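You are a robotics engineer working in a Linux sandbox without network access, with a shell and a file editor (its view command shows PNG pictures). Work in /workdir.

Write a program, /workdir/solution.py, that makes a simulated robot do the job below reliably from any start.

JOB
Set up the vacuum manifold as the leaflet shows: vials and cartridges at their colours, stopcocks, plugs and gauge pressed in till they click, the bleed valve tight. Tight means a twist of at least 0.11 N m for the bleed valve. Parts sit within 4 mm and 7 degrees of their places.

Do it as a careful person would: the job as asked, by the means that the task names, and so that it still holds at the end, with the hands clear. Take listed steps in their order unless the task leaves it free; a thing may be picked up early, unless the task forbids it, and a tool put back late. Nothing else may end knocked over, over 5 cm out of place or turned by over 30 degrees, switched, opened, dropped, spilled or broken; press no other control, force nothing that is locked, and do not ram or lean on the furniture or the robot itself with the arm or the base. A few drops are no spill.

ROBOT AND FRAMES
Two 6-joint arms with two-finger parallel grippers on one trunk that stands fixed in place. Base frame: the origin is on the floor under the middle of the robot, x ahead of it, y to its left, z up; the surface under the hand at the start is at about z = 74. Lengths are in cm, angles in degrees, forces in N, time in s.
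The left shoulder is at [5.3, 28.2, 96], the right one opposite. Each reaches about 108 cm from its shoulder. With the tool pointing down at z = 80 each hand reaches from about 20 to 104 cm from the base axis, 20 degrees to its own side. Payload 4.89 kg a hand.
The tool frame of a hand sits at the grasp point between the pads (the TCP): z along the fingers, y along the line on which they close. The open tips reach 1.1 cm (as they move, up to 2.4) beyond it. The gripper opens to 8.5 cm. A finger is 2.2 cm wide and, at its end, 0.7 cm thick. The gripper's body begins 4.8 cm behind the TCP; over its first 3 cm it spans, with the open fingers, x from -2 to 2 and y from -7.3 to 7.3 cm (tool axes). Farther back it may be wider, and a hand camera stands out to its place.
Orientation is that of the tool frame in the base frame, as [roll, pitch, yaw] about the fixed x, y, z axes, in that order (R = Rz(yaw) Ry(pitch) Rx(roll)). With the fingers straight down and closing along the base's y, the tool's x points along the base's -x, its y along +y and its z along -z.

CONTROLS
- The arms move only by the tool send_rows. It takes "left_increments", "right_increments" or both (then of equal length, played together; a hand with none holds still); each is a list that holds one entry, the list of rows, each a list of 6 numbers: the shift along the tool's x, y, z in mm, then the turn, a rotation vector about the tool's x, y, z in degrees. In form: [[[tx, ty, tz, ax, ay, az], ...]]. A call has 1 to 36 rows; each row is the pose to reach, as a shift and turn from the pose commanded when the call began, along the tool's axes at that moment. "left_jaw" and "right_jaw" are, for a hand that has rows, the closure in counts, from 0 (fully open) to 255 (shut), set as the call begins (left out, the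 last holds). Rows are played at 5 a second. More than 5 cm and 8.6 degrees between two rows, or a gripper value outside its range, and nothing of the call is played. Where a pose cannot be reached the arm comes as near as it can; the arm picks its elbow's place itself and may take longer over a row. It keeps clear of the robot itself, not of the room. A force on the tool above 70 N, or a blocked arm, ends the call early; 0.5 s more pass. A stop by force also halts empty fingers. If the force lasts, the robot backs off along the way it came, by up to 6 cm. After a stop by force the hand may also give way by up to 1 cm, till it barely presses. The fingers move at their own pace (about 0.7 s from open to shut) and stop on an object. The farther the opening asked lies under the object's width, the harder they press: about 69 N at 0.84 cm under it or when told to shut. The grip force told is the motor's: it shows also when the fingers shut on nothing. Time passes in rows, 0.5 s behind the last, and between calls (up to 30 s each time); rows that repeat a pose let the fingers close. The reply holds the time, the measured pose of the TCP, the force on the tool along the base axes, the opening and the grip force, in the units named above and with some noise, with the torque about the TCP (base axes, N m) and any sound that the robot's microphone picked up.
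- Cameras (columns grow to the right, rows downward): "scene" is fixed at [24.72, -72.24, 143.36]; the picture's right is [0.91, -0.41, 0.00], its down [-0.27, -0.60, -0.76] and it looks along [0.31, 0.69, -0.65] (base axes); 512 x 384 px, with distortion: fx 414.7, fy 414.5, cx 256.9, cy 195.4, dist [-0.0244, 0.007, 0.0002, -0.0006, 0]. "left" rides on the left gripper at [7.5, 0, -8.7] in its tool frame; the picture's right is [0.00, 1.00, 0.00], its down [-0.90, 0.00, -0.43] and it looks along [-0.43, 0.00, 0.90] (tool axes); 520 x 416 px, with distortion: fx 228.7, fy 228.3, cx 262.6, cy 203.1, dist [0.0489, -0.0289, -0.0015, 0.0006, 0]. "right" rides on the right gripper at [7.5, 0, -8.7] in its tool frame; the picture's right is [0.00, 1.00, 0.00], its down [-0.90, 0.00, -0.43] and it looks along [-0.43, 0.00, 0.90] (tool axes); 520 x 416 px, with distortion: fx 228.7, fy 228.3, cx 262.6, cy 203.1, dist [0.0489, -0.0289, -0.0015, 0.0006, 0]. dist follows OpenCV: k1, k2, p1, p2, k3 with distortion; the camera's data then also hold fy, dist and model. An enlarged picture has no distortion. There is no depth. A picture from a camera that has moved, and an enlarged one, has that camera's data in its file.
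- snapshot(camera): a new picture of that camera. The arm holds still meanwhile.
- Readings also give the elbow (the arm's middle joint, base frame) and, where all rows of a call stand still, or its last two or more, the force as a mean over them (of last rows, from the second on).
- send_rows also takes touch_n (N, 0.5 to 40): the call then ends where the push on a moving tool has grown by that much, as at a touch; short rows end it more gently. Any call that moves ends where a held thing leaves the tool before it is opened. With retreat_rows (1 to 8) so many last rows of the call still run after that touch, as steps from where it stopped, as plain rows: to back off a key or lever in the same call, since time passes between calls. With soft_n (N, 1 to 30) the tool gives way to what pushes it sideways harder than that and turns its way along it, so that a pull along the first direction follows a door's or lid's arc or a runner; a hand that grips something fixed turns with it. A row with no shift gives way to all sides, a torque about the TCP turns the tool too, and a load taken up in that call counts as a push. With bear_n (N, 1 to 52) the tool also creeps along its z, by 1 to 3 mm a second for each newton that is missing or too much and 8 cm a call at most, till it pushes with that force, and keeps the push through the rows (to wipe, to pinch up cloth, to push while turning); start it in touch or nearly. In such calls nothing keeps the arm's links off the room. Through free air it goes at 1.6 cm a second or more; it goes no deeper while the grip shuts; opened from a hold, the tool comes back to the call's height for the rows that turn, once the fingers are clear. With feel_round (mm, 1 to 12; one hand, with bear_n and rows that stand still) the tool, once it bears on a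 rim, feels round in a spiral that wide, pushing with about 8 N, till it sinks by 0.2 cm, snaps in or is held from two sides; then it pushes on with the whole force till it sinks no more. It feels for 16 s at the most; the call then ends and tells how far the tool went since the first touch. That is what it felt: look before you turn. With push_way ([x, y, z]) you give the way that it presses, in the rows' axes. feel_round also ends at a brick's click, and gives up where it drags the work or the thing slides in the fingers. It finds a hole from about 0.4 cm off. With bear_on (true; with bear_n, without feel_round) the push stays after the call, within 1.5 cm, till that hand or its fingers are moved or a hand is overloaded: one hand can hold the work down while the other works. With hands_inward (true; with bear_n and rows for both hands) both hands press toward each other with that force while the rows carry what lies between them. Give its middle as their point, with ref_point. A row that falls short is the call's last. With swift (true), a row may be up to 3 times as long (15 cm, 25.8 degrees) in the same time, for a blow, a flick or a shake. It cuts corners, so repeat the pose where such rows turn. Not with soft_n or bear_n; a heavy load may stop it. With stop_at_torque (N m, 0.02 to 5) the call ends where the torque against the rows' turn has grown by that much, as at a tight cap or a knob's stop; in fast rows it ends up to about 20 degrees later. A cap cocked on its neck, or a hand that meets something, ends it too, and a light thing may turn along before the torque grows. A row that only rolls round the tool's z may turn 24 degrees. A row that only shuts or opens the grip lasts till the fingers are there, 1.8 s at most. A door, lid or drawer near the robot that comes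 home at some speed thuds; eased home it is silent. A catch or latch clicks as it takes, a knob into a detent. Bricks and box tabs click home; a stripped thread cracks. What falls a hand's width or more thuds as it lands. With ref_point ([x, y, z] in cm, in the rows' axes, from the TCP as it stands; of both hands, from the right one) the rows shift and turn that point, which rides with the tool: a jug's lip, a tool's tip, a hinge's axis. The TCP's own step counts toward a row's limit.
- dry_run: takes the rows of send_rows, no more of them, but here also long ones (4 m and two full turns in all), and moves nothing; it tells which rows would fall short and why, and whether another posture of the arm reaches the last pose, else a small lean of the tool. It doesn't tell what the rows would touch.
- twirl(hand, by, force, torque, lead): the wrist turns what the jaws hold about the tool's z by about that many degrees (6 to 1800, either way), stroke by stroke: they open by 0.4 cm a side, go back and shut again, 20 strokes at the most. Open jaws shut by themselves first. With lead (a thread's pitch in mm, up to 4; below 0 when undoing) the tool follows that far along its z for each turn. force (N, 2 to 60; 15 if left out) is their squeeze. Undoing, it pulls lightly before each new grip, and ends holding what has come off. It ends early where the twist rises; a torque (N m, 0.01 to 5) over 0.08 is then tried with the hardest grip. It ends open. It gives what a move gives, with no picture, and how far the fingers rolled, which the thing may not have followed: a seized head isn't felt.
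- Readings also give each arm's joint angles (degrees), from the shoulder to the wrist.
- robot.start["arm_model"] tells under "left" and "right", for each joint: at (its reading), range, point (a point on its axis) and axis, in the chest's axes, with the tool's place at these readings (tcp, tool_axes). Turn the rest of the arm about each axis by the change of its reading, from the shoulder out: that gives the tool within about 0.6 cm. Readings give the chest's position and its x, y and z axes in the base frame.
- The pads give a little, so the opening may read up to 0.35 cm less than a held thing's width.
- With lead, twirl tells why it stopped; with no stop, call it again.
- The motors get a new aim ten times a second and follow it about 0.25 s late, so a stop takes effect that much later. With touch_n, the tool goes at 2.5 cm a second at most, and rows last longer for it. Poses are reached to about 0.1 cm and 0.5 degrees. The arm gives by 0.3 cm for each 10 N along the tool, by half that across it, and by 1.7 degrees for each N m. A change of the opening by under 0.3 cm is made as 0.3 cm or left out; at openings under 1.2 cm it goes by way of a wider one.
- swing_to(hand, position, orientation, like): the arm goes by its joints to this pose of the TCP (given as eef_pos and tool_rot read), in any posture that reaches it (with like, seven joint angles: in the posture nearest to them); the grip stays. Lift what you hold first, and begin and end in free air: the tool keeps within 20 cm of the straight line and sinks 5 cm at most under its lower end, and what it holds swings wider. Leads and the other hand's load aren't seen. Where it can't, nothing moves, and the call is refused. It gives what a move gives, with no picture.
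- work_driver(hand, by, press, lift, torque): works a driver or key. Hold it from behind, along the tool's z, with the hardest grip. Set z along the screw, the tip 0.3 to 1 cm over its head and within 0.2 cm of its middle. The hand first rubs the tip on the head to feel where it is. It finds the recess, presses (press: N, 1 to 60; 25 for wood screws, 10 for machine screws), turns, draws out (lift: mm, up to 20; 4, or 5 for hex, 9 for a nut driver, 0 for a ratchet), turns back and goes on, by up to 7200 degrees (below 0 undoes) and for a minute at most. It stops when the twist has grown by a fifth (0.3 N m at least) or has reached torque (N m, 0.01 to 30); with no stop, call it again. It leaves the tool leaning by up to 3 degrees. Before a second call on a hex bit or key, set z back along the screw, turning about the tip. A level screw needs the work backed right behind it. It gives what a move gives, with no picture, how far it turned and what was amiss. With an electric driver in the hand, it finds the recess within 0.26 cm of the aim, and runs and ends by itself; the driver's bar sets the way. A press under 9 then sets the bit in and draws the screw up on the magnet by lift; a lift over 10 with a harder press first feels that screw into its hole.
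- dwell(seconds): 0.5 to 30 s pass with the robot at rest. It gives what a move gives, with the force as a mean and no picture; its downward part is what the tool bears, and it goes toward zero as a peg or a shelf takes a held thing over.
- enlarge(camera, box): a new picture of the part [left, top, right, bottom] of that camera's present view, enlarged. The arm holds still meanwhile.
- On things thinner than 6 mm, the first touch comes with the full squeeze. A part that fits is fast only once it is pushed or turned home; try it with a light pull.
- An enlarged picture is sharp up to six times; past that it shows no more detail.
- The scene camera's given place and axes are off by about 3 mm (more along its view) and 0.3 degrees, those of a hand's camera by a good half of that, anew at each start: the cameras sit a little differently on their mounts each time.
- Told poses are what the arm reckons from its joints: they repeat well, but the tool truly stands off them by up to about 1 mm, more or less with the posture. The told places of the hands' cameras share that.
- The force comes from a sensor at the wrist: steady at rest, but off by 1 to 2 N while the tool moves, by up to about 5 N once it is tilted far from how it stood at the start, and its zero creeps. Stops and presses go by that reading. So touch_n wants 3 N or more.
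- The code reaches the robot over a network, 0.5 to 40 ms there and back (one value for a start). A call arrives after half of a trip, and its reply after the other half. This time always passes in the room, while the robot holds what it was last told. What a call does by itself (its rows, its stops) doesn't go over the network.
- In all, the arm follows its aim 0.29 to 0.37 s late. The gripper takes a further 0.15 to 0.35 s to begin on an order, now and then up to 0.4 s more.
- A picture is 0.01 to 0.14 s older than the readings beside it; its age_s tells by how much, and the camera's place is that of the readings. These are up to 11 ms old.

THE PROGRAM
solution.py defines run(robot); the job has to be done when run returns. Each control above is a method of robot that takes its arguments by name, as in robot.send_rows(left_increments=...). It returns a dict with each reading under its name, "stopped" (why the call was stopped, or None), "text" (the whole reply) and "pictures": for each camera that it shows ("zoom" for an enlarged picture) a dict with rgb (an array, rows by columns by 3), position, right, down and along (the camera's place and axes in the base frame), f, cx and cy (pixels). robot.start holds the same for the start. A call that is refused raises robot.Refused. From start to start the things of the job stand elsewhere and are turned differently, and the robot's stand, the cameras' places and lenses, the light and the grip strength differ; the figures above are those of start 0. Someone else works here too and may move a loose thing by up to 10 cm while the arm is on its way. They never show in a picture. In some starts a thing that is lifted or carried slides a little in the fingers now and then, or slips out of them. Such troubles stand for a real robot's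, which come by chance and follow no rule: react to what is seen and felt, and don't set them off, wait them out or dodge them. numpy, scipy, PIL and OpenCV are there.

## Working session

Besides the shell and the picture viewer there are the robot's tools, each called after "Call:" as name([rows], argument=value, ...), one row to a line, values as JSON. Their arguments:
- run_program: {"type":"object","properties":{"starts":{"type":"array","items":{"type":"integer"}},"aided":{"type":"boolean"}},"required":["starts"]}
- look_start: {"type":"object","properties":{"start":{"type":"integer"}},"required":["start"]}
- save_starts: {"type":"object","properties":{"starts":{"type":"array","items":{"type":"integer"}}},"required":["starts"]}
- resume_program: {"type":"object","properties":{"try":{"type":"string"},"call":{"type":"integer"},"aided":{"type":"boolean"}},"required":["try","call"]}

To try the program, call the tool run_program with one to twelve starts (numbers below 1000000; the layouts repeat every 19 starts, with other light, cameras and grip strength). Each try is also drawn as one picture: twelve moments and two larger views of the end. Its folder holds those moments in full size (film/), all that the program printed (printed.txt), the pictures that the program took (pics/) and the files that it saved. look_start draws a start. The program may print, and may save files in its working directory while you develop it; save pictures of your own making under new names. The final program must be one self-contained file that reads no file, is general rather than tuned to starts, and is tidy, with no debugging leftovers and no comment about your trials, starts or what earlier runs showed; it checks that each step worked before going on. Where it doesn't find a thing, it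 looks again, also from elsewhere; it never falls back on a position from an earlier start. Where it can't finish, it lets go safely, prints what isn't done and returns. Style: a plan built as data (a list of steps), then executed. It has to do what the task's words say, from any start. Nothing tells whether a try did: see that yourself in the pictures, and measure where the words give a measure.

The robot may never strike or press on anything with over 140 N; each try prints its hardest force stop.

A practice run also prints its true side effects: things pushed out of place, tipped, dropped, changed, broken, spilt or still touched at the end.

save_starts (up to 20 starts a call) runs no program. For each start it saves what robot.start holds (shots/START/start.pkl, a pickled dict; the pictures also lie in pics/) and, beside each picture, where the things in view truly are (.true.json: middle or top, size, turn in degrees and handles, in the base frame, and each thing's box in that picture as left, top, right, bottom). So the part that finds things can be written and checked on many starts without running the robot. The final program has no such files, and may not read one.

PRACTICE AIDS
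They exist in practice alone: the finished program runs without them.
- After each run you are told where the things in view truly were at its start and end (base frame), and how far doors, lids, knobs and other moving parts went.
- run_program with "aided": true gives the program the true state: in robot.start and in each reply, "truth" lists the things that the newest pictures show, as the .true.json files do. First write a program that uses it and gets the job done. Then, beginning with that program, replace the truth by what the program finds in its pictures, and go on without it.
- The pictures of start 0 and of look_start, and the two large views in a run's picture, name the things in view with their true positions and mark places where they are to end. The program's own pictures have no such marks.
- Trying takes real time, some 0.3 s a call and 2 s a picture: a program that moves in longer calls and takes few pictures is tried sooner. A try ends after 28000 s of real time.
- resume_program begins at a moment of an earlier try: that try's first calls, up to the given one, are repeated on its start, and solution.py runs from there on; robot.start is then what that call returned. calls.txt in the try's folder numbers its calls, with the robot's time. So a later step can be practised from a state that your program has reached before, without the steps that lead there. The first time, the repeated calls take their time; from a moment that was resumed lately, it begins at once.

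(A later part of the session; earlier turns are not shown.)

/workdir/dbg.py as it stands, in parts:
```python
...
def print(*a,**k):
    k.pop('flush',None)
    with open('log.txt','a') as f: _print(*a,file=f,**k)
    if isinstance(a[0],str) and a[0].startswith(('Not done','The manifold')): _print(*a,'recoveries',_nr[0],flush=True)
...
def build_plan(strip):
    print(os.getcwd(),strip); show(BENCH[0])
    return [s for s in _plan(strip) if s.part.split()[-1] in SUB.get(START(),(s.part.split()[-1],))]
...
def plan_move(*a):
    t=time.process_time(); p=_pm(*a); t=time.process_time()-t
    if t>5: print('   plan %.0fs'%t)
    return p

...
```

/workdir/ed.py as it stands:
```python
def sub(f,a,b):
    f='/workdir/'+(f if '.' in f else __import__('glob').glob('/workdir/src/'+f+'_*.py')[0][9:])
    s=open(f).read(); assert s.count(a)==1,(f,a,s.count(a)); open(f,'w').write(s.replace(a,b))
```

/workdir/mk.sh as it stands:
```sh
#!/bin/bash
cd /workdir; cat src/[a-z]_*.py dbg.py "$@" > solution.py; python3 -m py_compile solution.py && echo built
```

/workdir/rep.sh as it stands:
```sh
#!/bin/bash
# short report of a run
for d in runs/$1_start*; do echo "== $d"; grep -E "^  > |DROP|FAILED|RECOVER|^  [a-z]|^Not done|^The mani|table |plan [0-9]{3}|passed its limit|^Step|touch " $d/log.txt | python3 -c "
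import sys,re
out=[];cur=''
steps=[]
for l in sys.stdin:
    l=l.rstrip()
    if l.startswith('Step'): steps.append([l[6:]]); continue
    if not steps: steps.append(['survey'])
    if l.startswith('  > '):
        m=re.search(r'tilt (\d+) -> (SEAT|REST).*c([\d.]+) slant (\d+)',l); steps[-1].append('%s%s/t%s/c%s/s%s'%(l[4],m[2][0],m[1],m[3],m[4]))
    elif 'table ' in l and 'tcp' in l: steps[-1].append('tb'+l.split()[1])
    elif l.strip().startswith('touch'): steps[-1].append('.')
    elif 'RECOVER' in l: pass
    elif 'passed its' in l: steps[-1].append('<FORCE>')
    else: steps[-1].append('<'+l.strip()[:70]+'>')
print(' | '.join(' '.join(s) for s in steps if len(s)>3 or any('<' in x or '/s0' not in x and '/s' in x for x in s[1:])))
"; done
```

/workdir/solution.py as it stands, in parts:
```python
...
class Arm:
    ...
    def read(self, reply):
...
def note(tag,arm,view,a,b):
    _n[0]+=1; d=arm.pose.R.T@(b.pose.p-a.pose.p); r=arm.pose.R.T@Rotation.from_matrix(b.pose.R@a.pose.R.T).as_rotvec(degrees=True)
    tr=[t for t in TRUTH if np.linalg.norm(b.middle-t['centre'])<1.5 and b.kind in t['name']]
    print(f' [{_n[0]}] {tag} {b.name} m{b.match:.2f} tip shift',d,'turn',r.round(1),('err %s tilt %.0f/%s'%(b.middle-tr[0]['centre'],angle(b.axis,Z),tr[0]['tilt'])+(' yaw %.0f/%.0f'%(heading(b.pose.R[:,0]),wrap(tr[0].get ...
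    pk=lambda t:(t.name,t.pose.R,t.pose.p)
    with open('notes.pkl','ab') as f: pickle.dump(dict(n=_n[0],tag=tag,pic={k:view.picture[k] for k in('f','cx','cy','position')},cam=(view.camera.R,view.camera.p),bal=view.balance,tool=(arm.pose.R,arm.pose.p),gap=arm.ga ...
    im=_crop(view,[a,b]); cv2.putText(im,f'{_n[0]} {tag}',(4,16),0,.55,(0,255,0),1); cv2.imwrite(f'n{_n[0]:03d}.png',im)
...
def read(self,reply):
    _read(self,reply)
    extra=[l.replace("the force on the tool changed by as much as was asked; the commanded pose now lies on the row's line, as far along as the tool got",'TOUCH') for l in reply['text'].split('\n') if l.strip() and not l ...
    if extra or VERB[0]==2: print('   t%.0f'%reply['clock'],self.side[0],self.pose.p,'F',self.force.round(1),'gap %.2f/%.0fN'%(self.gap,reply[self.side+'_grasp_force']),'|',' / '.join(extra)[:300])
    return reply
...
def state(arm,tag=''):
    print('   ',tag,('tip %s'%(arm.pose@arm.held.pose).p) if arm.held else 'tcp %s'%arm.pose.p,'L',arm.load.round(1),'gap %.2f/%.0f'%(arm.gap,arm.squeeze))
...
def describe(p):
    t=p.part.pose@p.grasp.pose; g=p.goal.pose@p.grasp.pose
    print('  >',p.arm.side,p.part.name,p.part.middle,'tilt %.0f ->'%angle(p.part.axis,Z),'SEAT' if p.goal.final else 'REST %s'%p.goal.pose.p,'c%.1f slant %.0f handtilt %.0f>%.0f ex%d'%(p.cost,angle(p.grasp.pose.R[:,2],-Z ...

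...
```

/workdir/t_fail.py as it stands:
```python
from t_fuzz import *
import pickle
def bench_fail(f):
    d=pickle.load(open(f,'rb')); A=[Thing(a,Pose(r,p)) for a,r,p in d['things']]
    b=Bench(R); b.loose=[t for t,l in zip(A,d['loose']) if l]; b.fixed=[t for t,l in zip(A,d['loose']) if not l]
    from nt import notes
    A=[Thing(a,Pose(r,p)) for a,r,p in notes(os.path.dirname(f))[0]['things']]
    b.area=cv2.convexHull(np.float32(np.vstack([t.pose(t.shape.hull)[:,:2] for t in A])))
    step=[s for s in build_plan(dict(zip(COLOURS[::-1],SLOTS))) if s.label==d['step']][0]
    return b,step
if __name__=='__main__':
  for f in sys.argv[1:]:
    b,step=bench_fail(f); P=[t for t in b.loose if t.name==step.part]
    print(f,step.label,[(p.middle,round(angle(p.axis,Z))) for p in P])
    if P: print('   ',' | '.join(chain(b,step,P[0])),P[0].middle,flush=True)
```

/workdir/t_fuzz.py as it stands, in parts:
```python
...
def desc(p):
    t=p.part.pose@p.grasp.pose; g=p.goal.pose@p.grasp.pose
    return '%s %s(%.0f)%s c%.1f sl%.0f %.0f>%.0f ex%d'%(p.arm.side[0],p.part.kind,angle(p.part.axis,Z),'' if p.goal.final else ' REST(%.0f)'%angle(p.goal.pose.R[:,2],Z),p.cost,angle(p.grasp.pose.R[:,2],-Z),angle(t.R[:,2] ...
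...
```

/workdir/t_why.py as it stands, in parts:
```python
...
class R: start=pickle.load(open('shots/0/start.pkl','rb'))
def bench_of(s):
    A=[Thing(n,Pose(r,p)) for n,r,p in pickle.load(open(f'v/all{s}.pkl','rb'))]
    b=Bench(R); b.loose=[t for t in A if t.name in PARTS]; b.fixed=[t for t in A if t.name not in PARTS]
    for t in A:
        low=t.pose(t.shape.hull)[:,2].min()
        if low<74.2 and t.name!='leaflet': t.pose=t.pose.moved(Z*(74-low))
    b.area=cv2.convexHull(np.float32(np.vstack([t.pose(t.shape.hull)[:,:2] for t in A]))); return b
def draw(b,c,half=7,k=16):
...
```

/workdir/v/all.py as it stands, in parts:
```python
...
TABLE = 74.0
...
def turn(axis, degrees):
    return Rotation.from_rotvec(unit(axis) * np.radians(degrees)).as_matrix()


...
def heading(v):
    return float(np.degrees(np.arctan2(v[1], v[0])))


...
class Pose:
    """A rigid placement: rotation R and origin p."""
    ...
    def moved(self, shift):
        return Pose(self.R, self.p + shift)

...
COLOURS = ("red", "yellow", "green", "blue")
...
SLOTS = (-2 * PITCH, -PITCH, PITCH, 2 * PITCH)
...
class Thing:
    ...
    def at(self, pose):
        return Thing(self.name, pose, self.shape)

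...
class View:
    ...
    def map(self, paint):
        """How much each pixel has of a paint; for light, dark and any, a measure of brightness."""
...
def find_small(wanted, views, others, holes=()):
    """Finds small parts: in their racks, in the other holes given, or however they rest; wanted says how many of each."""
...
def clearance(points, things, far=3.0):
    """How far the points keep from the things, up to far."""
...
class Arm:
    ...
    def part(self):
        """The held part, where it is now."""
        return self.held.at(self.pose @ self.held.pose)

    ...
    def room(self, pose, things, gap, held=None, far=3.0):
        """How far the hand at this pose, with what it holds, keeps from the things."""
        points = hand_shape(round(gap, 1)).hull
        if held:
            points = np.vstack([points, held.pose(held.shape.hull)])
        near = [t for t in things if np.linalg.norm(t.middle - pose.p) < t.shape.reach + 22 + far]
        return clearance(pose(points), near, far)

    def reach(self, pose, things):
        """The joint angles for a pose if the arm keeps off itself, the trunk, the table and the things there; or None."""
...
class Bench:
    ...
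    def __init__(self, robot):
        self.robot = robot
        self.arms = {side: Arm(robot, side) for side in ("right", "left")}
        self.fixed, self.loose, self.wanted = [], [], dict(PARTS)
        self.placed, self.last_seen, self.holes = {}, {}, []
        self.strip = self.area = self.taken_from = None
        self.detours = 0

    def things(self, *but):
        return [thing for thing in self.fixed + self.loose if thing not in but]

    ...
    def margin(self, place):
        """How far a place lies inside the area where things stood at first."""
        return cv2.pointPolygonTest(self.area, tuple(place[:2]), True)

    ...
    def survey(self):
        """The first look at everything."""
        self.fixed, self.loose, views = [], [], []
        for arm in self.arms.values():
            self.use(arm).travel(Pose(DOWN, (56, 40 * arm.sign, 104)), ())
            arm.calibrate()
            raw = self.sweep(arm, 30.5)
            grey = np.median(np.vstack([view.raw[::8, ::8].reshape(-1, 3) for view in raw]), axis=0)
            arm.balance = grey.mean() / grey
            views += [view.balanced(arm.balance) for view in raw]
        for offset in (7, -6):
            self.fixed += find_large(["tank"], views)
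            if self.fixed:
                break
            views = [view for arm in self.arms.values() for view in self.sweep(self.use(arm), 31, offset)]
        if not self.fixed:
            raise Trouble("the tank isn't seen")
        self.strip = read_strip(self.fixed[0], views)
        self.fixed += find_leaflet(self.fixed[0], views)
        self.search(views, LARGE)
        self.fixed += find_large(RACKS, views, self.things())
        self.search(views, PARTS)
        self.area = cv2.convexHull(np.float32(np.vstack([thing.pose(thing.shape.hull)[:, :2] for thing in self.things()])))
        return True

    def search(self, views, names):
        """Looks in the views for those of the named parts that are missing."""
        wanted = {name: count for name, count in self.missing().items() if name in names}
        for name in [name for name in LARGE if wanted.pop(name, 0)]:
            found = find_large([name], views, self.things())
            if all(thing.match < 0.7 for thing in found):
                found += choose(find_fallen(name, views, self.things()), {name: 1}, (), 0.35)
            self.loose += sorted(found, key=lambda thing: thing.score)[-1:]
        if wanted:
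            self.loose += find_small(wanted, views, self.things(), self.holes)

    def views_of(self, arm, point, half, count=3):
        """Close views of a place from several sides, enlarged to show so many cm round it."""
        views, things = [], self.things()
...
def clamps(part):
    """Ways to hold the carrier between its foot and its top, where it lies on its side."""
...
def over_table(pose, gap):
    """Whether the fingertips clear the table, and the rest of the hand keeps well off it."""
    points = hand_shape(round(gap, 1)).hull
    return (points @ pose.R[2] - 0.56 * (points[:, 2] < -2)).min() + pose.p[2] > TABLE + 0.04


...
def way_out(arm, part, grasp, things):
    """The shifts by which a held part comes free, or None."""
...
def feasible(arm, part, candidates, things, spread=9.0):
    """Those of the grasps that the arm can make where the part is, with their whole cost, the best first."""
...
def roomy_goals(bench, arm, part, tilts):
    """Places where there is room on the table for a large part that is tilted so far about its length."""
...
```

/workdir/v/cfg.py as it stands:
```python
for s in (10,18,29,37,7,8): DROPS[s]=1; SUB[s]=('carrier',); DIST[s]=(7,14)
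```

Call:
run_program(starts=[10,18,29,37,7,8], aided=true)

```text
start 10: the program ran to its end; ended at 226 s after 129 calls; force stops 0; side effects: none; picture: runs/021_start10/film.png
truly, at the start (base frame, cm): vial carrier middle [40.6, 29.8, 78.3], turned -91.0 degrees; manifold lid middle [42.1, -5.9, 76.2], turned 80.0 degrees; red-banded vial middle [50.7, 25.8, 78.2], turned -94.0 degrees; red-banded cartridge middle [61.9, 28.3, 78.5], turned -90.0 degrees; yellow-banded vial middle [51.3, 34.6, 78.2], turned -94.0 degrees; yellow-banded cartridge middle [67.4, 3.8, 77.7], turned -145.0 degrees; green-banded vial middle [50.4, 21.5, 78.2], turned -94.0 degrees; green-banded cartridge middle [68.8, 20.5, 77.7], turned -32.0 degrees; blue-banded vial middle [51.0, 30.2, 78.2], turned -94.0 degrees; blue-banded cartridge middle [65.5, 12.8, 77.7], turned 31.0 degrees; luer stopcock middle [53.9, -23.9, 74.6], turned -114.0 degrees; luer stopcock middle [54.9, -36.3, 74.8], turned -32.0 degrees; luer stopcock middle [51.5, -38.2, 77.2], turned -90.0 degrees; luer stopcock middle [58.8, -46.3, 74.6], turned -153.0 degrees; blanking plug middle [42.4, -40.6, 74.7], turned 112.0 degrees; blanking plug middle [35.3, -39.6, 74.7], turned 96.0 degrees
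truly, at the end (base frame, cm): vial carrier middle [55.3, -2.5, 79.3], turned -90.0 degrees; manifold lid middle [42.1, -5.9, 76.2], turned 80.0 degrees; red-banded vial middle [50.7, 25.8, 78.2], turned -94.0 degrees; red-banded cartridge middle [61.9, 28.3, 78.5], turned -90.0 degrees; yellow-banded vial middle [51.3, 34.6, 78.2], turned -94.0 degrees; yellow-banded cartridge middle [67.4, 3.8, 77.7], turned -145.0 degrees; green-banded vial middle [50.4, 21.5, 78.2], turned -94.0 degrees; green-banded cartridge middle [68.8, 20.5, 77.7], turned -32.0 degrees; blue-banded vial middle [51.0, 30.2, 78.2], turned -94.0 degrees; blue-banded cartridge middle [65.5, 12.8, 77.7], turned 31.0 degrees; luer stopcock middle [53.9, -23.9, 74.6], turned -114.0 degrees; luer stopcock middle [54.9, -36.3, 74.8], turned -32.0 degrees; luer stopcock middle [51.5, -38.2, 77.2], turned -90.0 degrees; luer stopcock middle [58.8, -46.3, 74.6], turned -153.0 degrees; blanking plug middle [42.4, -40.6, 74.7], turned 112.0 degrees; blanking plug middle [35.3, -39.6, 74.7], turned 96.0 degrees
The manifold is set up. recoveries 1

start 18: the program ran to its end; ended at 253 s after 150 calls; force stops 0; side effects: none; picture: runs/021_start18/film.png
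truly, at the start (base frame, cm): vial carrier middle [43.8, 20.3, 78.3], turned -89.0 degrees; manifold lid middle [46.2, -10.5, 76.2], turned -102.0 degrees; red-banded vial middle [55.6, 20.6, 78.2], turned -95.0 degrees; red-banded cartridge middle [74.0, 27.3, 77.7], turned 119.0 degrees; yellow-banded vial middle [56.4, 29.3, 78.2], turned -95.0 degrees; yellow-banded cartridge middle [71.4, 3.2, 77.7], turned -139.0 degrees; green-banded vial middle [55.3, 16.2, 78.2], turned -95.0 degrees; green-banded cartridge middle [68.6, 32.9, 74.9], turned 88.0 degrees; blue-banded vial middle [56.0, 24.9, 78.2], turned -95.0 degrees; blue-banded cartridge middle [65.0, 9.9, 75.6], turned 7.0 degrees; luer stopcock middle [60.3, -35.2, 74.6], turned 121.0 degrees; luer stopcock middle [41.9, -44.9, 74.6], turned -152.0 degrees; luer stopcock middle [49.8, -47.8, 74.6], turned 95.0 degrees; luer stopcock middle [58.8, -58.5, 74.6], turned 166.0 degrees; blanking plug middle [41.1, -32.8, 74.7], turned -90.0 degrees; blanking plug middle [52.8, -34.9, 74.7], turned -5.0 degrees
truly, at the end (base frame, cm): vial carrier middle [60.3, -7.5, 79.3], turned -90.0 degrees; manifold lid middle [46.2, -10.5, 76.2], turned -102.0 degrees; red-banded vial middle [55.6, 20.6, 78.2], turned -95.0 degrees; red-banded cartridge middle [74.0, 27.3, 77.7], turned 119.0 degrees; yellow-banded vial middle [56.4, 29.3, 78.2], turned -95.0 degrees; yellow-banded cartridge middle [71.4, 3.2, 77.7], turned -139.0 degrees; green-banded vial middle [55.2, 16.2, 78.2], turned -103.0 degrees; green-banded cartridge middle [68.6, 32.9, 74.9], turned 88.0 degrees; blue-banded vial middle [56.0, 24.9, 78.2], turned -95.0 degrees; blue-banded cartridge middle [65.0, 9.9, 75.6], turned 7.0 degrees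; luer stopcock middle [60.3, -35.2, 74.6], turned 121.0 degrees; luer stopcock middle [41.9, -44.9, 74.6], turned -152.0 degrees; luer stopcock middle [49.8, -47.8, 74.6], turned 95.0 degrees; luer stopcock middle [58.8, -58.5, 74.6], turned 166.0 degrees; blanking plug middle [41.1, -32.8, 74.7], turned -90.0 degrees; blanking plug middle [52.8, -34.9, 74.7], turned -5.0 degrees
The manifold is set up. recoveries 2

start 29: the program ran to its end; ended at 272 s after 158 calls; force stops 0; side effects: none; picture: runs/021_start29/film.png
truly, at the start (base frame, cm): vial carrier middle [40.6, 29.8, 78.3], turned -91.0 degrees; manifold lid middle [42.1, -5.9, 76.2], turned 80.0 degrees; red-banded vial middle [50.7, 25.8, 78.2], turned -94.0 degrees; red-banded cartridge middle [61.9, 28.3, 78.5], turned -90.0 degrees; yellow-banded vial middle [51.3, 34.6, 78.2], turned -94.0 degrees; yellow-banded cartridge middle [67.4, 3.8, 77.7], turned -145.0 degrees; green-banded vial middle [50.4, 21.5, 78.2], turned -94.0 degrees; green-banded cartridge middle [68.8, 20.5, 77.7], turned -32.0 degrees; blue-banded vial middle [51.0, 30.2, 78.2], turned -94.0 degrees; blue-banded cartridge middle [65.5, 12.8, 77.7], turned 31.0 degrees; luer stopcock middle [53.9, -23.9, 74.6], turned -114.0 degrees; luer stopcock middle [54.9, -36.3, 74.8], turned -32.0 degrees; luer stopcock middle [51.5, -38.2, 77.2], turned -90.0 degrees; luer stopcock middle [58.8, -46.3, 74.6], turned -153.0 degrees; blanking plug middle [42.4, -40.6, 74.7], turned 112.0 degrees; blanking plug middle [35.3, -39.6, 74.7], turned 96.0 degrees
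truly, at the end (base frame, cm): vial carrier middle [55.3, -2.5, 79.3], turned -90.0 degrees; manifold lid middle [42.1, -5.9, 76.2], turned 80.0 degrees; red-banded vial middle [50.7, 25.8, 78.2], turned -94.0 degrees; red-banded cartridge middle [61.9, 28.3, 78.5], turned -90.0 degrees; yellow-banded vial middle [51.3, 34.6, 78.2], turned -94.0 degrees; yellow-banded cartridge middle [67.4, 3.8, 77.7], turned -145.0 degrees; green-banded vial middle [50.4, 21.5, 78.2], turned -94.0 degrees; green-banded cartridge middle [68.8, 20.5, 77.7], turned -32.0 degrees; blue-banded vial middle [51.0, 30.2, 78.2], turned -94.0 degrees; blue-banded cartridge middle [65.5, 12.8, 77.7], turned 31.0 degrees; luer stopcock middle [53.9, -23.9, 74.6], turned -114.0 degrees; luer stopcock middle [54.9, -36.3, 74.8], turned -32.0 degrees; luer stopcock middle [51.5, -38.2, 77.2], turned -90.0 degrees; luer stopcock middle [58.8, -46.3, 74.6], turned -153.0 degrees; blanking plug middle [42.4, -40.6, 74.7], turned 112.0 degrees; blanking plug middle [35.3, -39.6, 74.7], turned 96.0 degrees
The manifold is set up. recoveries 2

start 37: the program ran to its end; ended at 246 s after 128 calls; force stops 0; side effects: none; picture: runs/021_start37/film.png
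truly, at the start (base frame, cm): vial carrier middle [43.8, 20.3, 78.3], turned -89.0 degrees; manifold lid middle [46.2, -10.5, 76.2], turned -102.0 degrees; red-banded vial middle [55.6, 20.6, 78.2], turned -95.0 degrees; red-banded cartridge middle [74.0, 27.3, 77.7], turned 119.0 degrees; yellow-banded vial middle [56.4, 29.3, 78.2], turned -95.0 degrees; yellow-banded cartridge middle [71.4, 3.2, 77.7], turned -139.0 degrees; green-banded vial middle [55.3, 16.2, 78.2], turned -95.0 degrees; green-banded cartridge middle [68.6, 32.9, 74.9], turned 88.0 degrees; blue-banded vial middle [56.0, 24.9, 78.2], turned -95.0 degrees; blue-banded cartridge middle [65.0, 9.9, 75.6], turned 7.0 degrees; luer stopcock middle [60.3, -35.2, 74.6], turned 121.0 degrees; luer stopcock middle [41.9, -44.9, 74.6], turned -152.0 degrees; luer stopcock middle [49.8, -47.8, 74.6], turned 95.0 degrees; luer stopcock middle [58.8, -58.5, 74.6], turned 166.0 degrees; blanking plug middle [41.1, -32.8, 74.7], turned -90.0 degrees; blanking plug middle [52.8, -34.9, 74.7], turned -5.0 degrees
truly, at the end (base frame, cm): vial carrier middle [60.2, -7.5, 79.3], turned -90.0 degrees; manifold lid middle [46.2, -10.5, 76.2], turned -102.0 degrees; red-banded vial middle [55.6, 20.6, 78.2], turned -95.0 degrees; red-banded cartridge middle [74.0, 27.3, 77.7], turned 119.0 degrees; yellow-banded vial middle [56.4, 29.3, 78.2], turned -95.0 degrees; yellow-banded cartridge middle [71.4, 3.2, 77.7], turned -139.0 degrees; green-banded vial middle [55.3, 16.2, 78.2], turned -95.0 degrees; green-banded cartridge middle [68.6, 32.9, 74.9], turned 88.0 degrees; blue-banded vial middle [56.0, 24.9, 78.2], turned -95.0 degrees; blue-banded cartridge middle [65.0, 9.9, 75.6], turned 7.0 degrees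; luer stopcock middle [60.3, -35.2, 74.6], turned 121.0 degrees; luer stopcock middle [41.9, -44.9, 74.6], turned -152.0 degrees; luer stopcock middle [49.8, -47.8, 74.6], turned 95.0 degrees; luer stopcock middle [58.8, -58.5, 74.6], turned 166.0 degrees; blanking plug middle [41.1, -32.8, 74.7], turned -90.0 degrees; blanking plug middle [52.8, -34.9, 74.7], turned -5.0 degrees
The manifold is set up. recoveries 1

start 7: the program ran to its end; ended at 260 s after 155 calls; force stops 0; side effects: none; picture: runs/021_start7/film.png
truly, at the start (base frame, cm): vial carrier middle [49.7, 25.7, 78.3], turned -90.0 degrees; manifold lid middle [52.9, -8.3, 76.2], turned -74.0 degrees; red-banded vial middle [58.8, 24.3, 78.2], turned -101.0 degrees; red-banded cartridge middle [87.6, 27.5, 77.7], turned -122.0 degrees; yellow-banded vial middle [60.5, 32.9, 78.2], turned -101.0 degrees; yellow-banded cartridge middle [78.9, 15.3, 77.7], turned -136.0 degrees; green-banded vial middle [58.0, 20.0, 78.2], turned -101.0 degrees; green-banded cartridge middle [83.7, 40.9, 77.7], turned 107.0 degrees; blue-banded vial middle [59.6, 28.6, 78.2], turned -101.0 degrees; blue-banded cartridge middle [72.7, 12.4, 77.7], turned -43.0 degrees; luer stopcock middle [65.6, -23.1, 74.6], turned -93.0 degrees; luer stopcock middle [59.2, -31.4, 75.1], turned -131.0 degrees; luer stopcock middle [54.5, -43.9, 74.6], turned -148.0 degrees; luer stopcock middle [66.8, -45.3, 74.6], turned 50.0 degrees; blanking plug middle [50.6, -24.0, 74.7], turned -60.0 degrees; blanking plug middle [56.3, -32.3, 74.7], turned -169.0 degrees
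truly, at the end (base frame, cm): vial carrier middle [43.8, 21.7, 75.7], turned -114.0 degrees; manifold lid middle [52.9, -8.3, 76.2], turned -74.0 degrees; red-banded vial middle [58.9, 24.3, 78.2], turned -100.0 degrees; red-banded cartridge middle [87.6, 27.5, 77.7], turned -122.0 degrees; yellow-banded vial middle [60.5, 32.9, 78.2], turned -100.0 degrees; yellow-banded cartridge middle [78.9, 15.3, 77.7], turned -136.0 degrees; green-banded vial middle [58.0, 20.0, 78.2], turned -99.0 degrees; green-banded cartridge middle [83.7, 40.9, 77.7], turned 107.0 degrees; blue-banded vial middle [59.7, 28.6, 78.2], turned -100.0 degrees; blue-banded cartridge middle [72.7, 12.4, 77.7], turned -43.0 degrees; luer stopcock middle [65.6, -23.1, 74.6], turned -93.0 degrees; luer stopcock middle [59.2, -31.4, 75.1], turned -131.0 degrees; luer stopcock middle [54.5, -43.9, 74.6], turned -148.0 degrees; luer stopcock middle [66.8, -45.3, 74.6], turned 50.0 degrees; blanking plug middle [50.6, -24.0, 74.7], turned -60.0 degrees; blanking plug middle [56.3, -32.3, 74.7], turned -169.0 degrees
Not done: carrier recoveries 3

start 8: the program ran to its end; ended at 283 s after 157 calls; force stops 0; side effects: none; picture: runs/021_start8/film.png
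truly, at the start (base frame, cm): vial carrier middle [55.1, 30.6, 78.3], turned -92.0 degrees; manifold lid middle [58.1, 3.7, 76.2], turned 78.0 degrees; red-banded vial middle [66.0, 25.9, 78.2], turned -97.0 degrees; red-banded cartridge middle [89.1, 33.9, 77.7], turned -177.0 degrees; yellow-banded vial middle [67.2, 34.6, 78.2], turned -97.0 degrees; yellow-banded cartridge middle [82.0, 12.3, 77.7], turned 82.0 degrees; green-banded vial middle [65.4, 21.6, 78.2], turned -97.0 degrees; green-banded cartridge middle [77.4, 45.1, 77.7], turned -171.0 degrees; blue-banded vial middle [66.6, 30.3, 78.2], turned -97.0 degrees; blue-banded cartridge middle [76.8, 27.8, 78.5], turned -90.0 degrees; luer stopcock middle [63.1, -18.5, 74.6], turned -137.0 degrees; luer stopcock middle [63.0, -23.1, 74.6], turned 49.0 degrees; luer stopcock middle [68.1, -34.7, 77.2], turned -97.0 degrees; luer stopcock middle [65.9, -41.8, 77.2], turned 157.0 degrees; blanking plug middle [52.6, -12.3, 74.7], turned -19.0 degrees; blanking plug middle [53.9, -18.0, 74.7], turned -91.0 degrees
truly, at the end (base frame, cm): vial carrier middle [70.3, 2.4, 79.3], turned 90.0 degrees; manifold lid middle [58.1, 3.7, 76.2], turned 78.0 degrees; red-banded vial middle [66.0, 25.9, 78.2], turned -97.0 degrees; red-banded cartridge middle [89.1, 33.9, 77.7], turned -177.0 degrees; yellow-banded vial middle [67.2, 34.6, 78.2], turned -97.0 degrees; yellow-banded cartridge middle [82.0, 12.3, 77.7], turned 82.0 degrees; green-banded vial middle [65.5, 21.6, 78.2], turned -98.0 degrees; green-banded cartridge middle [77.4, 45.1, 77.7], turned -171.0 degrees; blue-banded vial middle [66.6, 30.3, 78.2], turned -97.0 degrees; blue-banded cartridge middle [76.8, 27.8, 78.5], turned -90.0 degrees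; luer stopcock middle [63.1, -18.5, 74.6], turned -137.0 degrees; luer stopcock middle [63.0, -23.1, 74.6], turned 49.0 degrees; luer stopcock middle [68.1, -34.7, 77.2], turned -97.0 degrees; luer stopcock middle [65.9, -41.8, 77.2], turned 157.0 degrees; blanking plug middle [52.6, -12.3, 74.7], turned -19.0 degrees; blanking plug middle [53.9, -18.0, 74.7], turned -91.0 degrees
The manifold is set up. recoveries 1
```

```bash
cd /workdir; ./rep.sh 021; OMP_NUM_THREADS=1 python3 t_fail.py runs/021_start7/fail1.pkl;  OMP_NUM_THREADS=1 python3 - <<'E'
from t_fail import *
for f in ('runs/021_start7/fail1.pkl',):
    b,step=bench_fail(f); part=[t for t in b.loose if t.name==step.part][0]; things=b.things(part); print(part.pose.R)
    for arm in b.arms.values():
        C=list(clamps(part)); o=feasible(arm,part,C,things); print(f,len(C),len(o),[way_out(arm,part,g,things) for g in o[:3]])
        G=roomy_goals(b,arm,part,(40,-40)); print(len(G))
        for g in G[::6] if o else ():
            pose=g.pose@o[0].pose
            if over_table(pose,5): print(g.pose.p,round(heading(g.pose.R[:,1])),pose.R[:,2],round(arm.room(pose,things,5),1),arm.reach(pose,things) is not None)
    cv2.imwrite('v/a.png',draw(b,np.array([60,10]),45,8))
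E
```

```text
== runs/021_start10
carrier lS/t0/c0.1/s0 <DROP carrier [42.09 28.46 89.96]> <the carrier slipped out of the fingers> lS/t0/c0.1/s0 . <The manifold is set up.>
== runs/021_start18
carrier lS/t0/c0.0/s0 <the carrier is no longer where it was> lS/t0/c0.1/s0 <DROP carrier [50.11 26.15 89.85]> <the carrier slipped out of the fingers> lS/t0/c0.1/s0 . <The manifold is set up.>
== runs/021_start29
carrier lS/t0/c0.1/s0 <DROP carrier [43.61 27.12 90.55]> <the carrier slipped out of the fingers> lS/t0/c0.1/s0 <the carrier slipped out of the fingers> lS/t0/c0.1/s0 . <The manifold is set up.>
== runs/021_start37
carrier lS/t0/c0.0/s0 <DROP carrier [43.82 20.22 89.39]> <the carrier slipped out of the fingers> lS/t0/c0.0/s0 . <The manifold is set up.>
== runs/021_start7
carrier lS/t0/c0.1/s0 <DROP carrier [53.19 22.61 90.34]> <the carrier slipped out of the fingers> <there is no way to take the carrier> <there is no way to take the carrier> <FAILED carrier> <Not done: carrier>
== runs/021_start8
carrier lS/t0/c0.1/s0 <DROP carrier [58.38 27.65 90.19]> <the carrier slipped out of the fingers> lR/t117/c1.2/s90 . lS/t0/c0.1/s0 . <The manifold is set up.>
runs/021_start7/fail1.pkl carrier [(array([43.76, 21.84, 76.14]), 110)]
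    !!! 5s [43.76 21.84 76.14]
[[ 0.32 -0.4  -0.86]
 [-0.14 -0.92  0.37]
 [-0.94 -0.   -0.35]]
runs/021_start7/fail1.pkl 24 19 [[array([0., 0., 4.])], [array([0., 0., 4.])], [array([0., 0., 4.])]]
32
[75.   -3.   75.83] 90 [ 0.77  0.   -0.64] -0.3 False
[75.   -6.   75.83] -90 [-0.77  0.   -0.64] 0.5 False
[78.    0.   75.83] 90 [ 0.77  0.   -0.64] -0.3 False
[78.   -3.   75.83] -90 [-0.77  0.   -0.64] -1.5 False
[78.   -9.   75.83] 90 [ 0.77  0.   -0.64] -0.3 False
[78.   -9.   75.83] -75 [-0.74 -0.2  -0.64] -1.2 False
runs/021_start7/fail1.pkl 24 24 [[array([0., 0., 4.])], [array([0., 0., 4.])], [array([0., 0., 4.])]]
32
[51.   24.   75.83] -105 [-0.74  0.2  -0.64] -0.2 False
[51.   27.   75.83] 75 [ 0.74 -0.2  -0.64] 3.0 True
[75.   -6.   75.83] 90 [ 0.77  0.   -0.64] -0.3 False
[75.   -3.   75.83] -90 [-0.77  0.   -0.64] 0.4 False
[78.   -3.   75.83] 90 [ 0.77  0.   -0.64] -0.3 False
[78.    0.   75.83] -90 [-0.77  0.   -0.64] -1.4 False
```

View /workdir/v/a.png

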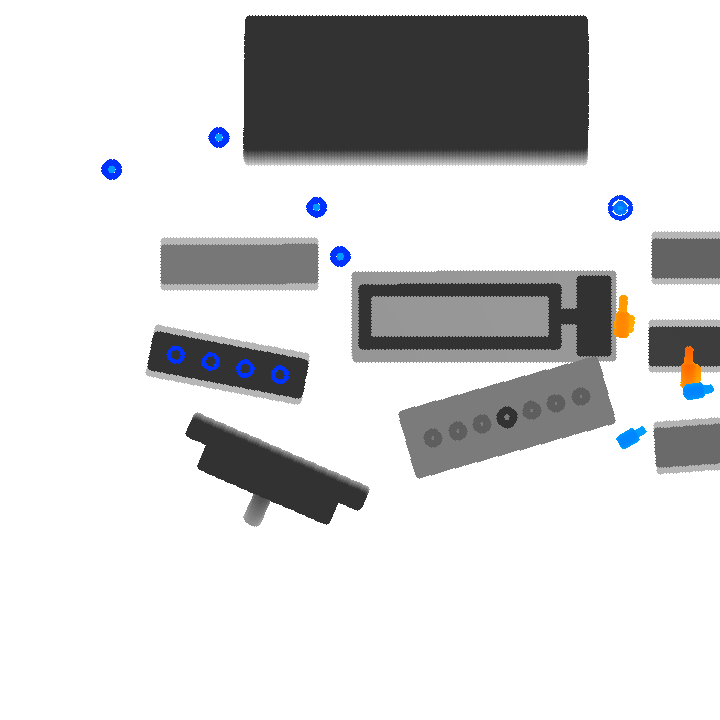

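```bash
cd /workdir; python3 - <<'E'
from ed import sub
sub('e','''        self.area = cv2.convexHull(np.float32(np.vstack([thing.pose(thing.shape.hull)[:, :2] for thing in self.things()])))
''','')
sub('e','''        self.strip = self.area = self.taken_from = None
''','''        self.strip = self.taken_from = None
        self.area = np.zeros((0, 2), np.float32)
''')
sub('e','''inside the area where things stood at first."""''','''inside the area where things have stood."""''')
sub('e','''            self.loose += find_small(wanted, views, self.things(), self.holes)
''','''            self.loose += find_small(wanted, views, self.things(), self.holes)
        outlines = [thing.pose(thing.shape.hull)[:, :2] for thing in self.things()]
        self.area = cv2.convexHull(np.float32(np.vstack([self.area, *outlines])))[:, 0]
''')
E
sed -i "s/A=\[Thing(a,Pose(r,p)) for a,r,p in notes/A+=[Thing(a,Pose(r,p)) for a,r,p in notes/" t_fail.py
cat > t_fuzzc.py <<'E'
from t_fuzz import *
for seed in map(int,sys.argv[1:]):
    rng=np.random.default_rng(seed); b=bench_of(seed%19); step=build_plan(dict(zip(COLOURS[::-1],SLOTS)))[2]
    part=[t for t in b.loose if t.name=='carrier'][0]; home=part.pose
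    for _ in range(500):
        Rr=turn(Z,rng.normal(0,15))@home.R@turn(Y,rng.choice([-108,108])); at=home.p+rng.normal(0,4,3)+[0,-3,0]
        pose=Pose(Rr,at-Rr@part.shape.middle); pose=pose.moved(Z*(TABLE-part.at(pose).bottom))
        if clearance(pose(part.shape.hull),b.things(part),.2)>.03 and at[0]>35: break
    part.pose=pose; b.area=cv2.convexHull(np.float32(np.vstack([b.area.reshape(-1,2),pose(part.shape.hull)[:,:2]])))
    t0=time.time()
    try: p=plan_move(b,step,[part]); r=desc(p)+' %s'%p.goal.pose.p
    except Trouble: r='!!!'
    print(seed,part.middle,part.axis,r,'%.0fs'%(time.time()-t0),flush=True)
E
export OMP_NUM_THREADS=1; python3 t_fail.py runs/021_start7/fail1.pkl; (python3 t_fuzzc.py $(seq 0 18) > v/o1.txt &  python3 t_fuzzc.py $(seq 19 37) > v/o2.txt; wait); cat v/o1.txt v/o2.txt
```

```text
runs/021_start7/fail1.pkl carrier [(array([43.76, 21.84, 76.14]), 110)]
    l carrier(110) REST(40) c1.2 sl90 20>50 ex1 3s | l carrier(40) c0.2 sl0 40>0 ex1 0s [65.42 -2.51 79.33]
0 [44.2  23.29 75.98] [ 0.88 -0.36 -0.31] l carrier(108) REST(40) c1.3 sl90 27>53 ex1 [45.   33.   75.83] 2s
1 [51.61 25.4  75.98] [ 0.94  0.16 -0.31] l carrier(108) REST(40) c1.2 sl90 18>50 ex1 [54.   27.   75.83] 2s
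2 [53.77 35.87 75.97] [-0.92 -0.23 -0.31] l carrier(108) REST(0) c1.2 sl66 42>66 ex1 [54. 45. 74.] 1s
3 [36.59 35.66 75.97] [-0.94  0.17 -0.31] l carrier(108) REST(40) c1.5 sl90 27>53 ex1 [36.   36.   75.83] 3s
4 [45.53 20.72 75.98] [ 0.95  0.05 -0.31] l carrier(108) REST(40) c1.2 sl90 18>50 ex1 [45.   27.   75.83] 2s
5 [44.75 39.02 75.97] [-0.86  0.4  -0.31] l carrier(108) REST(40) c1.1 sl90 18>50 ex1 [51.   45.   75.83] 4s
6 [40.42 18.08 75.98] [ 0.94  0.13 -0.31] l carrier(108) REST(40) c1.2 sl90 18>50 ex1 [39.   18.   75.83] 3s
7 [48.78 19.13 75.97] [ 0.95  0.   -0.31] l carrier(108) REST(40) c1.4 sl90 27>53 ex1 [48.   30.   75.83] 4s
8 [49.63 26.13 75.97] [-0.84  0.44 -0.31] l carrier(108) REST(40) c1.2 sl90 18>50 ex1 [51.   27.   75.83] 5s
9 [40.59 22.89 75.97] [-0.94 -0.16 -0.31] l carrier(108) REST(40) c1.5 sl90 18>50 ex1 [81.   24.   75.83] 7s
10 [37.48 27.82 75.97] [-0.91  0.28 -0.31] l carrier(108) REST(40) c1.2 sl90 18>50 ex1 [36.   27.   75.83] 2s
11 [47.99 25.61 75.98] [ 0.85 -0.43 -0.31] l carrier(108) REST(40) c1.2 sl90 18>50 ex1 [45.   24.   75.83] 3s
12 [59.47 40.22 75.98] [ 0.95 -0.05 -0.31] l carrier(108) REST(40) c1.1 sl90 18>50 ex1 [57.   39.   75.83] 1s
13 [49.45 34.   75.98] [ 0.84  0.44 -0.31] l carrier(108) REST(40) c1.3 sl90 18>50 ex1 [42.   39.   75.83] 2s
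14 [39.12 35.24 75.98] [-0.9  -0.32 -0.31] !!! 5s
15 [41.42 16.97 75.98] [-0.95 -0.08 -0.31] r carrier(108) REST(40) c2.1 sl90 18>50 ex2 [ 78.   -24.    75.83] 6s
16 [40.71 24.33 75.97] [-0.93  0.18 -0.31] l carrier(108) REST(40) c1.3 sl90 18>50 ex2 [45.   39.   75.83] 3s
17 [46.07 33.58 75.97] [-0.89 -0.33 -0.31] l carrier(108) REST(40) c1.2 sl90 18>50 ex1 [51.   48.   75.83] 6s
18 [42.44 19.54 75.98] [ 0.92  0.25 -0.31] l carrier(108) REST(40) c1.2 sl90 18>50 ex1 [42.   18.   75.83] 3s
19 [44.23 30.33 75.97] [-0.95 -0.02 -0.31] l carrier(108) REST(40) c1.2 sl90 27>53 ex1 [45.   33.   75.83] 3s
20 [50.39 25.48 75.98] [ 0.92 -0.24 -0.31] l carrier(108) REST(40) c1.2 sl90 18>50 ex1 [48.   27.   75.83] 2s
21 [47.93 39.52 75.97] [-0.95 -0.04 -0.31] l carrier(108) REST(40) c1.1 sl90 18>50 ex1 [51.   42.   75.83] 4s
22 [39.46 34.1  75.98] [ 0.84 -0.45 -0.31] l carrier(108) REST(40) c1.2 sl90 18>50 ex1 [39.   33.   75.83] 10s
23 [47.8  10.85 75.97] [-0.93 -0.19 -0.31] l carrier(108) REST(40) c1.4 sl90 27>53 ex1 [48.   27.   75.83] 4s
24 [41.09 36.59 75.98] [ 0.94  0.12 -0.31] l carrier(108) REST(40) c1.1 sl90 18>50 ex1 [45.   42.   75.83] 3s
25 [42.59 12.36 75.98] [ 0.95  0.08 -0.31] l carrier(108) REST(40) c1.3 sl90 18>50 ex1 [42.   30.   75.83] 3s
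26 [49.59 21.53 75.98] [-0.95  0.1  -0.31] l carrier(108) REST(40) c1.4 sl90 27>53 ex1 [48.   27.   75.83] 4s
27 [54.31 32.02 75.97] [-0.95  0.07 -0.31] l carrier(108) REST(0) c1.4 sl66 42>66 ex1 [57. 39. 74.] 2s
28 [38.56 23.42 75.97] [-0.89  0.34 -0.31] l carrier(108) REST(40) c1.5 sl90 18>50 ex2 [81.   21.   75.83] 5s
29 [39.95 26.08 75.98] [ 0.95 -0.11 -0.31] l carrier(108) REST(40) c1.5 sl90 27>53 ex1 [36.   15.   75.83] 5s
30 [44.49 22.04 75.98] [ 0.87  0.39 -0.31] l carrier(108) REST(40) c1.2 sl90 18>50 ex1 [42.   24.   75.83] 2s
31 [49.52 39.7  75.98] [ 0.95  0.07 -0.31] l carrier(108) REST(0) c1.5 sl66 42>66 ex1 [54. 45. 74.] 2s
32 [45.52 36.33 75.98] [ 0.92  0.23 -0.31] l carrier(108) REST(40) c1.2 sl90 18>50 ex1 [42.   36.   75.83] 2s
33 [41.34 33.36 75.98] [-0.94 -0.11 -0.31] l carrier(108) REST(40) c2.0 sl90 18>50 ex2 [81.   30.   75.83] 3s
34 [39.87 16.96 75.97] [ 0.95  0.05 -0.31] l carrier(108) REST(40) c1.8 sl90 27>53 ex1 [39.   24.   75.83] 3s
35 [35.98 22.5  75.97] [-0.95 -0.03 -0.31] l carrier(108) REST(40) c1.2 sl90 18>50 ex2 [42.   39.   75.83] 3s
36 [47.18 37.67 75.97] [-0.93  0.22 -0.31] l carrier(108) REST(40) c1.2 sl90 18>50 ex1 [48.   45.   75.83] 4s
37 [38.62 19.89 75.98] [ 0.92  0.25 -0.31] l carrier(108) REST(40) c1.2 sl90 18>50 ex1 [39.   21.   75.83] 8s
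```

```bash
cd /workdir; python3 - <<'E'
from ed import sub
sub('a','''               hole_r=0.42, patch_x=-3.81, patch_y=1.2):''','''               patch_x=-3.81, patch_y=1.2):''')
sub('a','port_r=0.7, hole_r=0.26, hole_z=1.9, knob_r','port_r=0.7, knob_r')
E
cat > mkfinal.py <<'E'
import glob,re,py_compile
s=''.join(open(f).read() for f in sorted(glob.glob('/workdir/src/[a-z]_*.py')))
s=''.join(l for l in s.splitlines(True) if not l.lstrip().startswith(('note(','state(','describe(','print("     off"')))
open('/workdir/solution.py','w').write(s); py_compile.compile('/workdir/solution.py'); print(len(s.splitlines()),'lines')
E
python3 mkfinal.py; python3 -m pyflakes solution.py 2>&1 | head; echo "" > v/cfg.py; ./mk.sh v/cfg.py
```

```text
2079 lines
python3.13: No module named pyflakes
built
```

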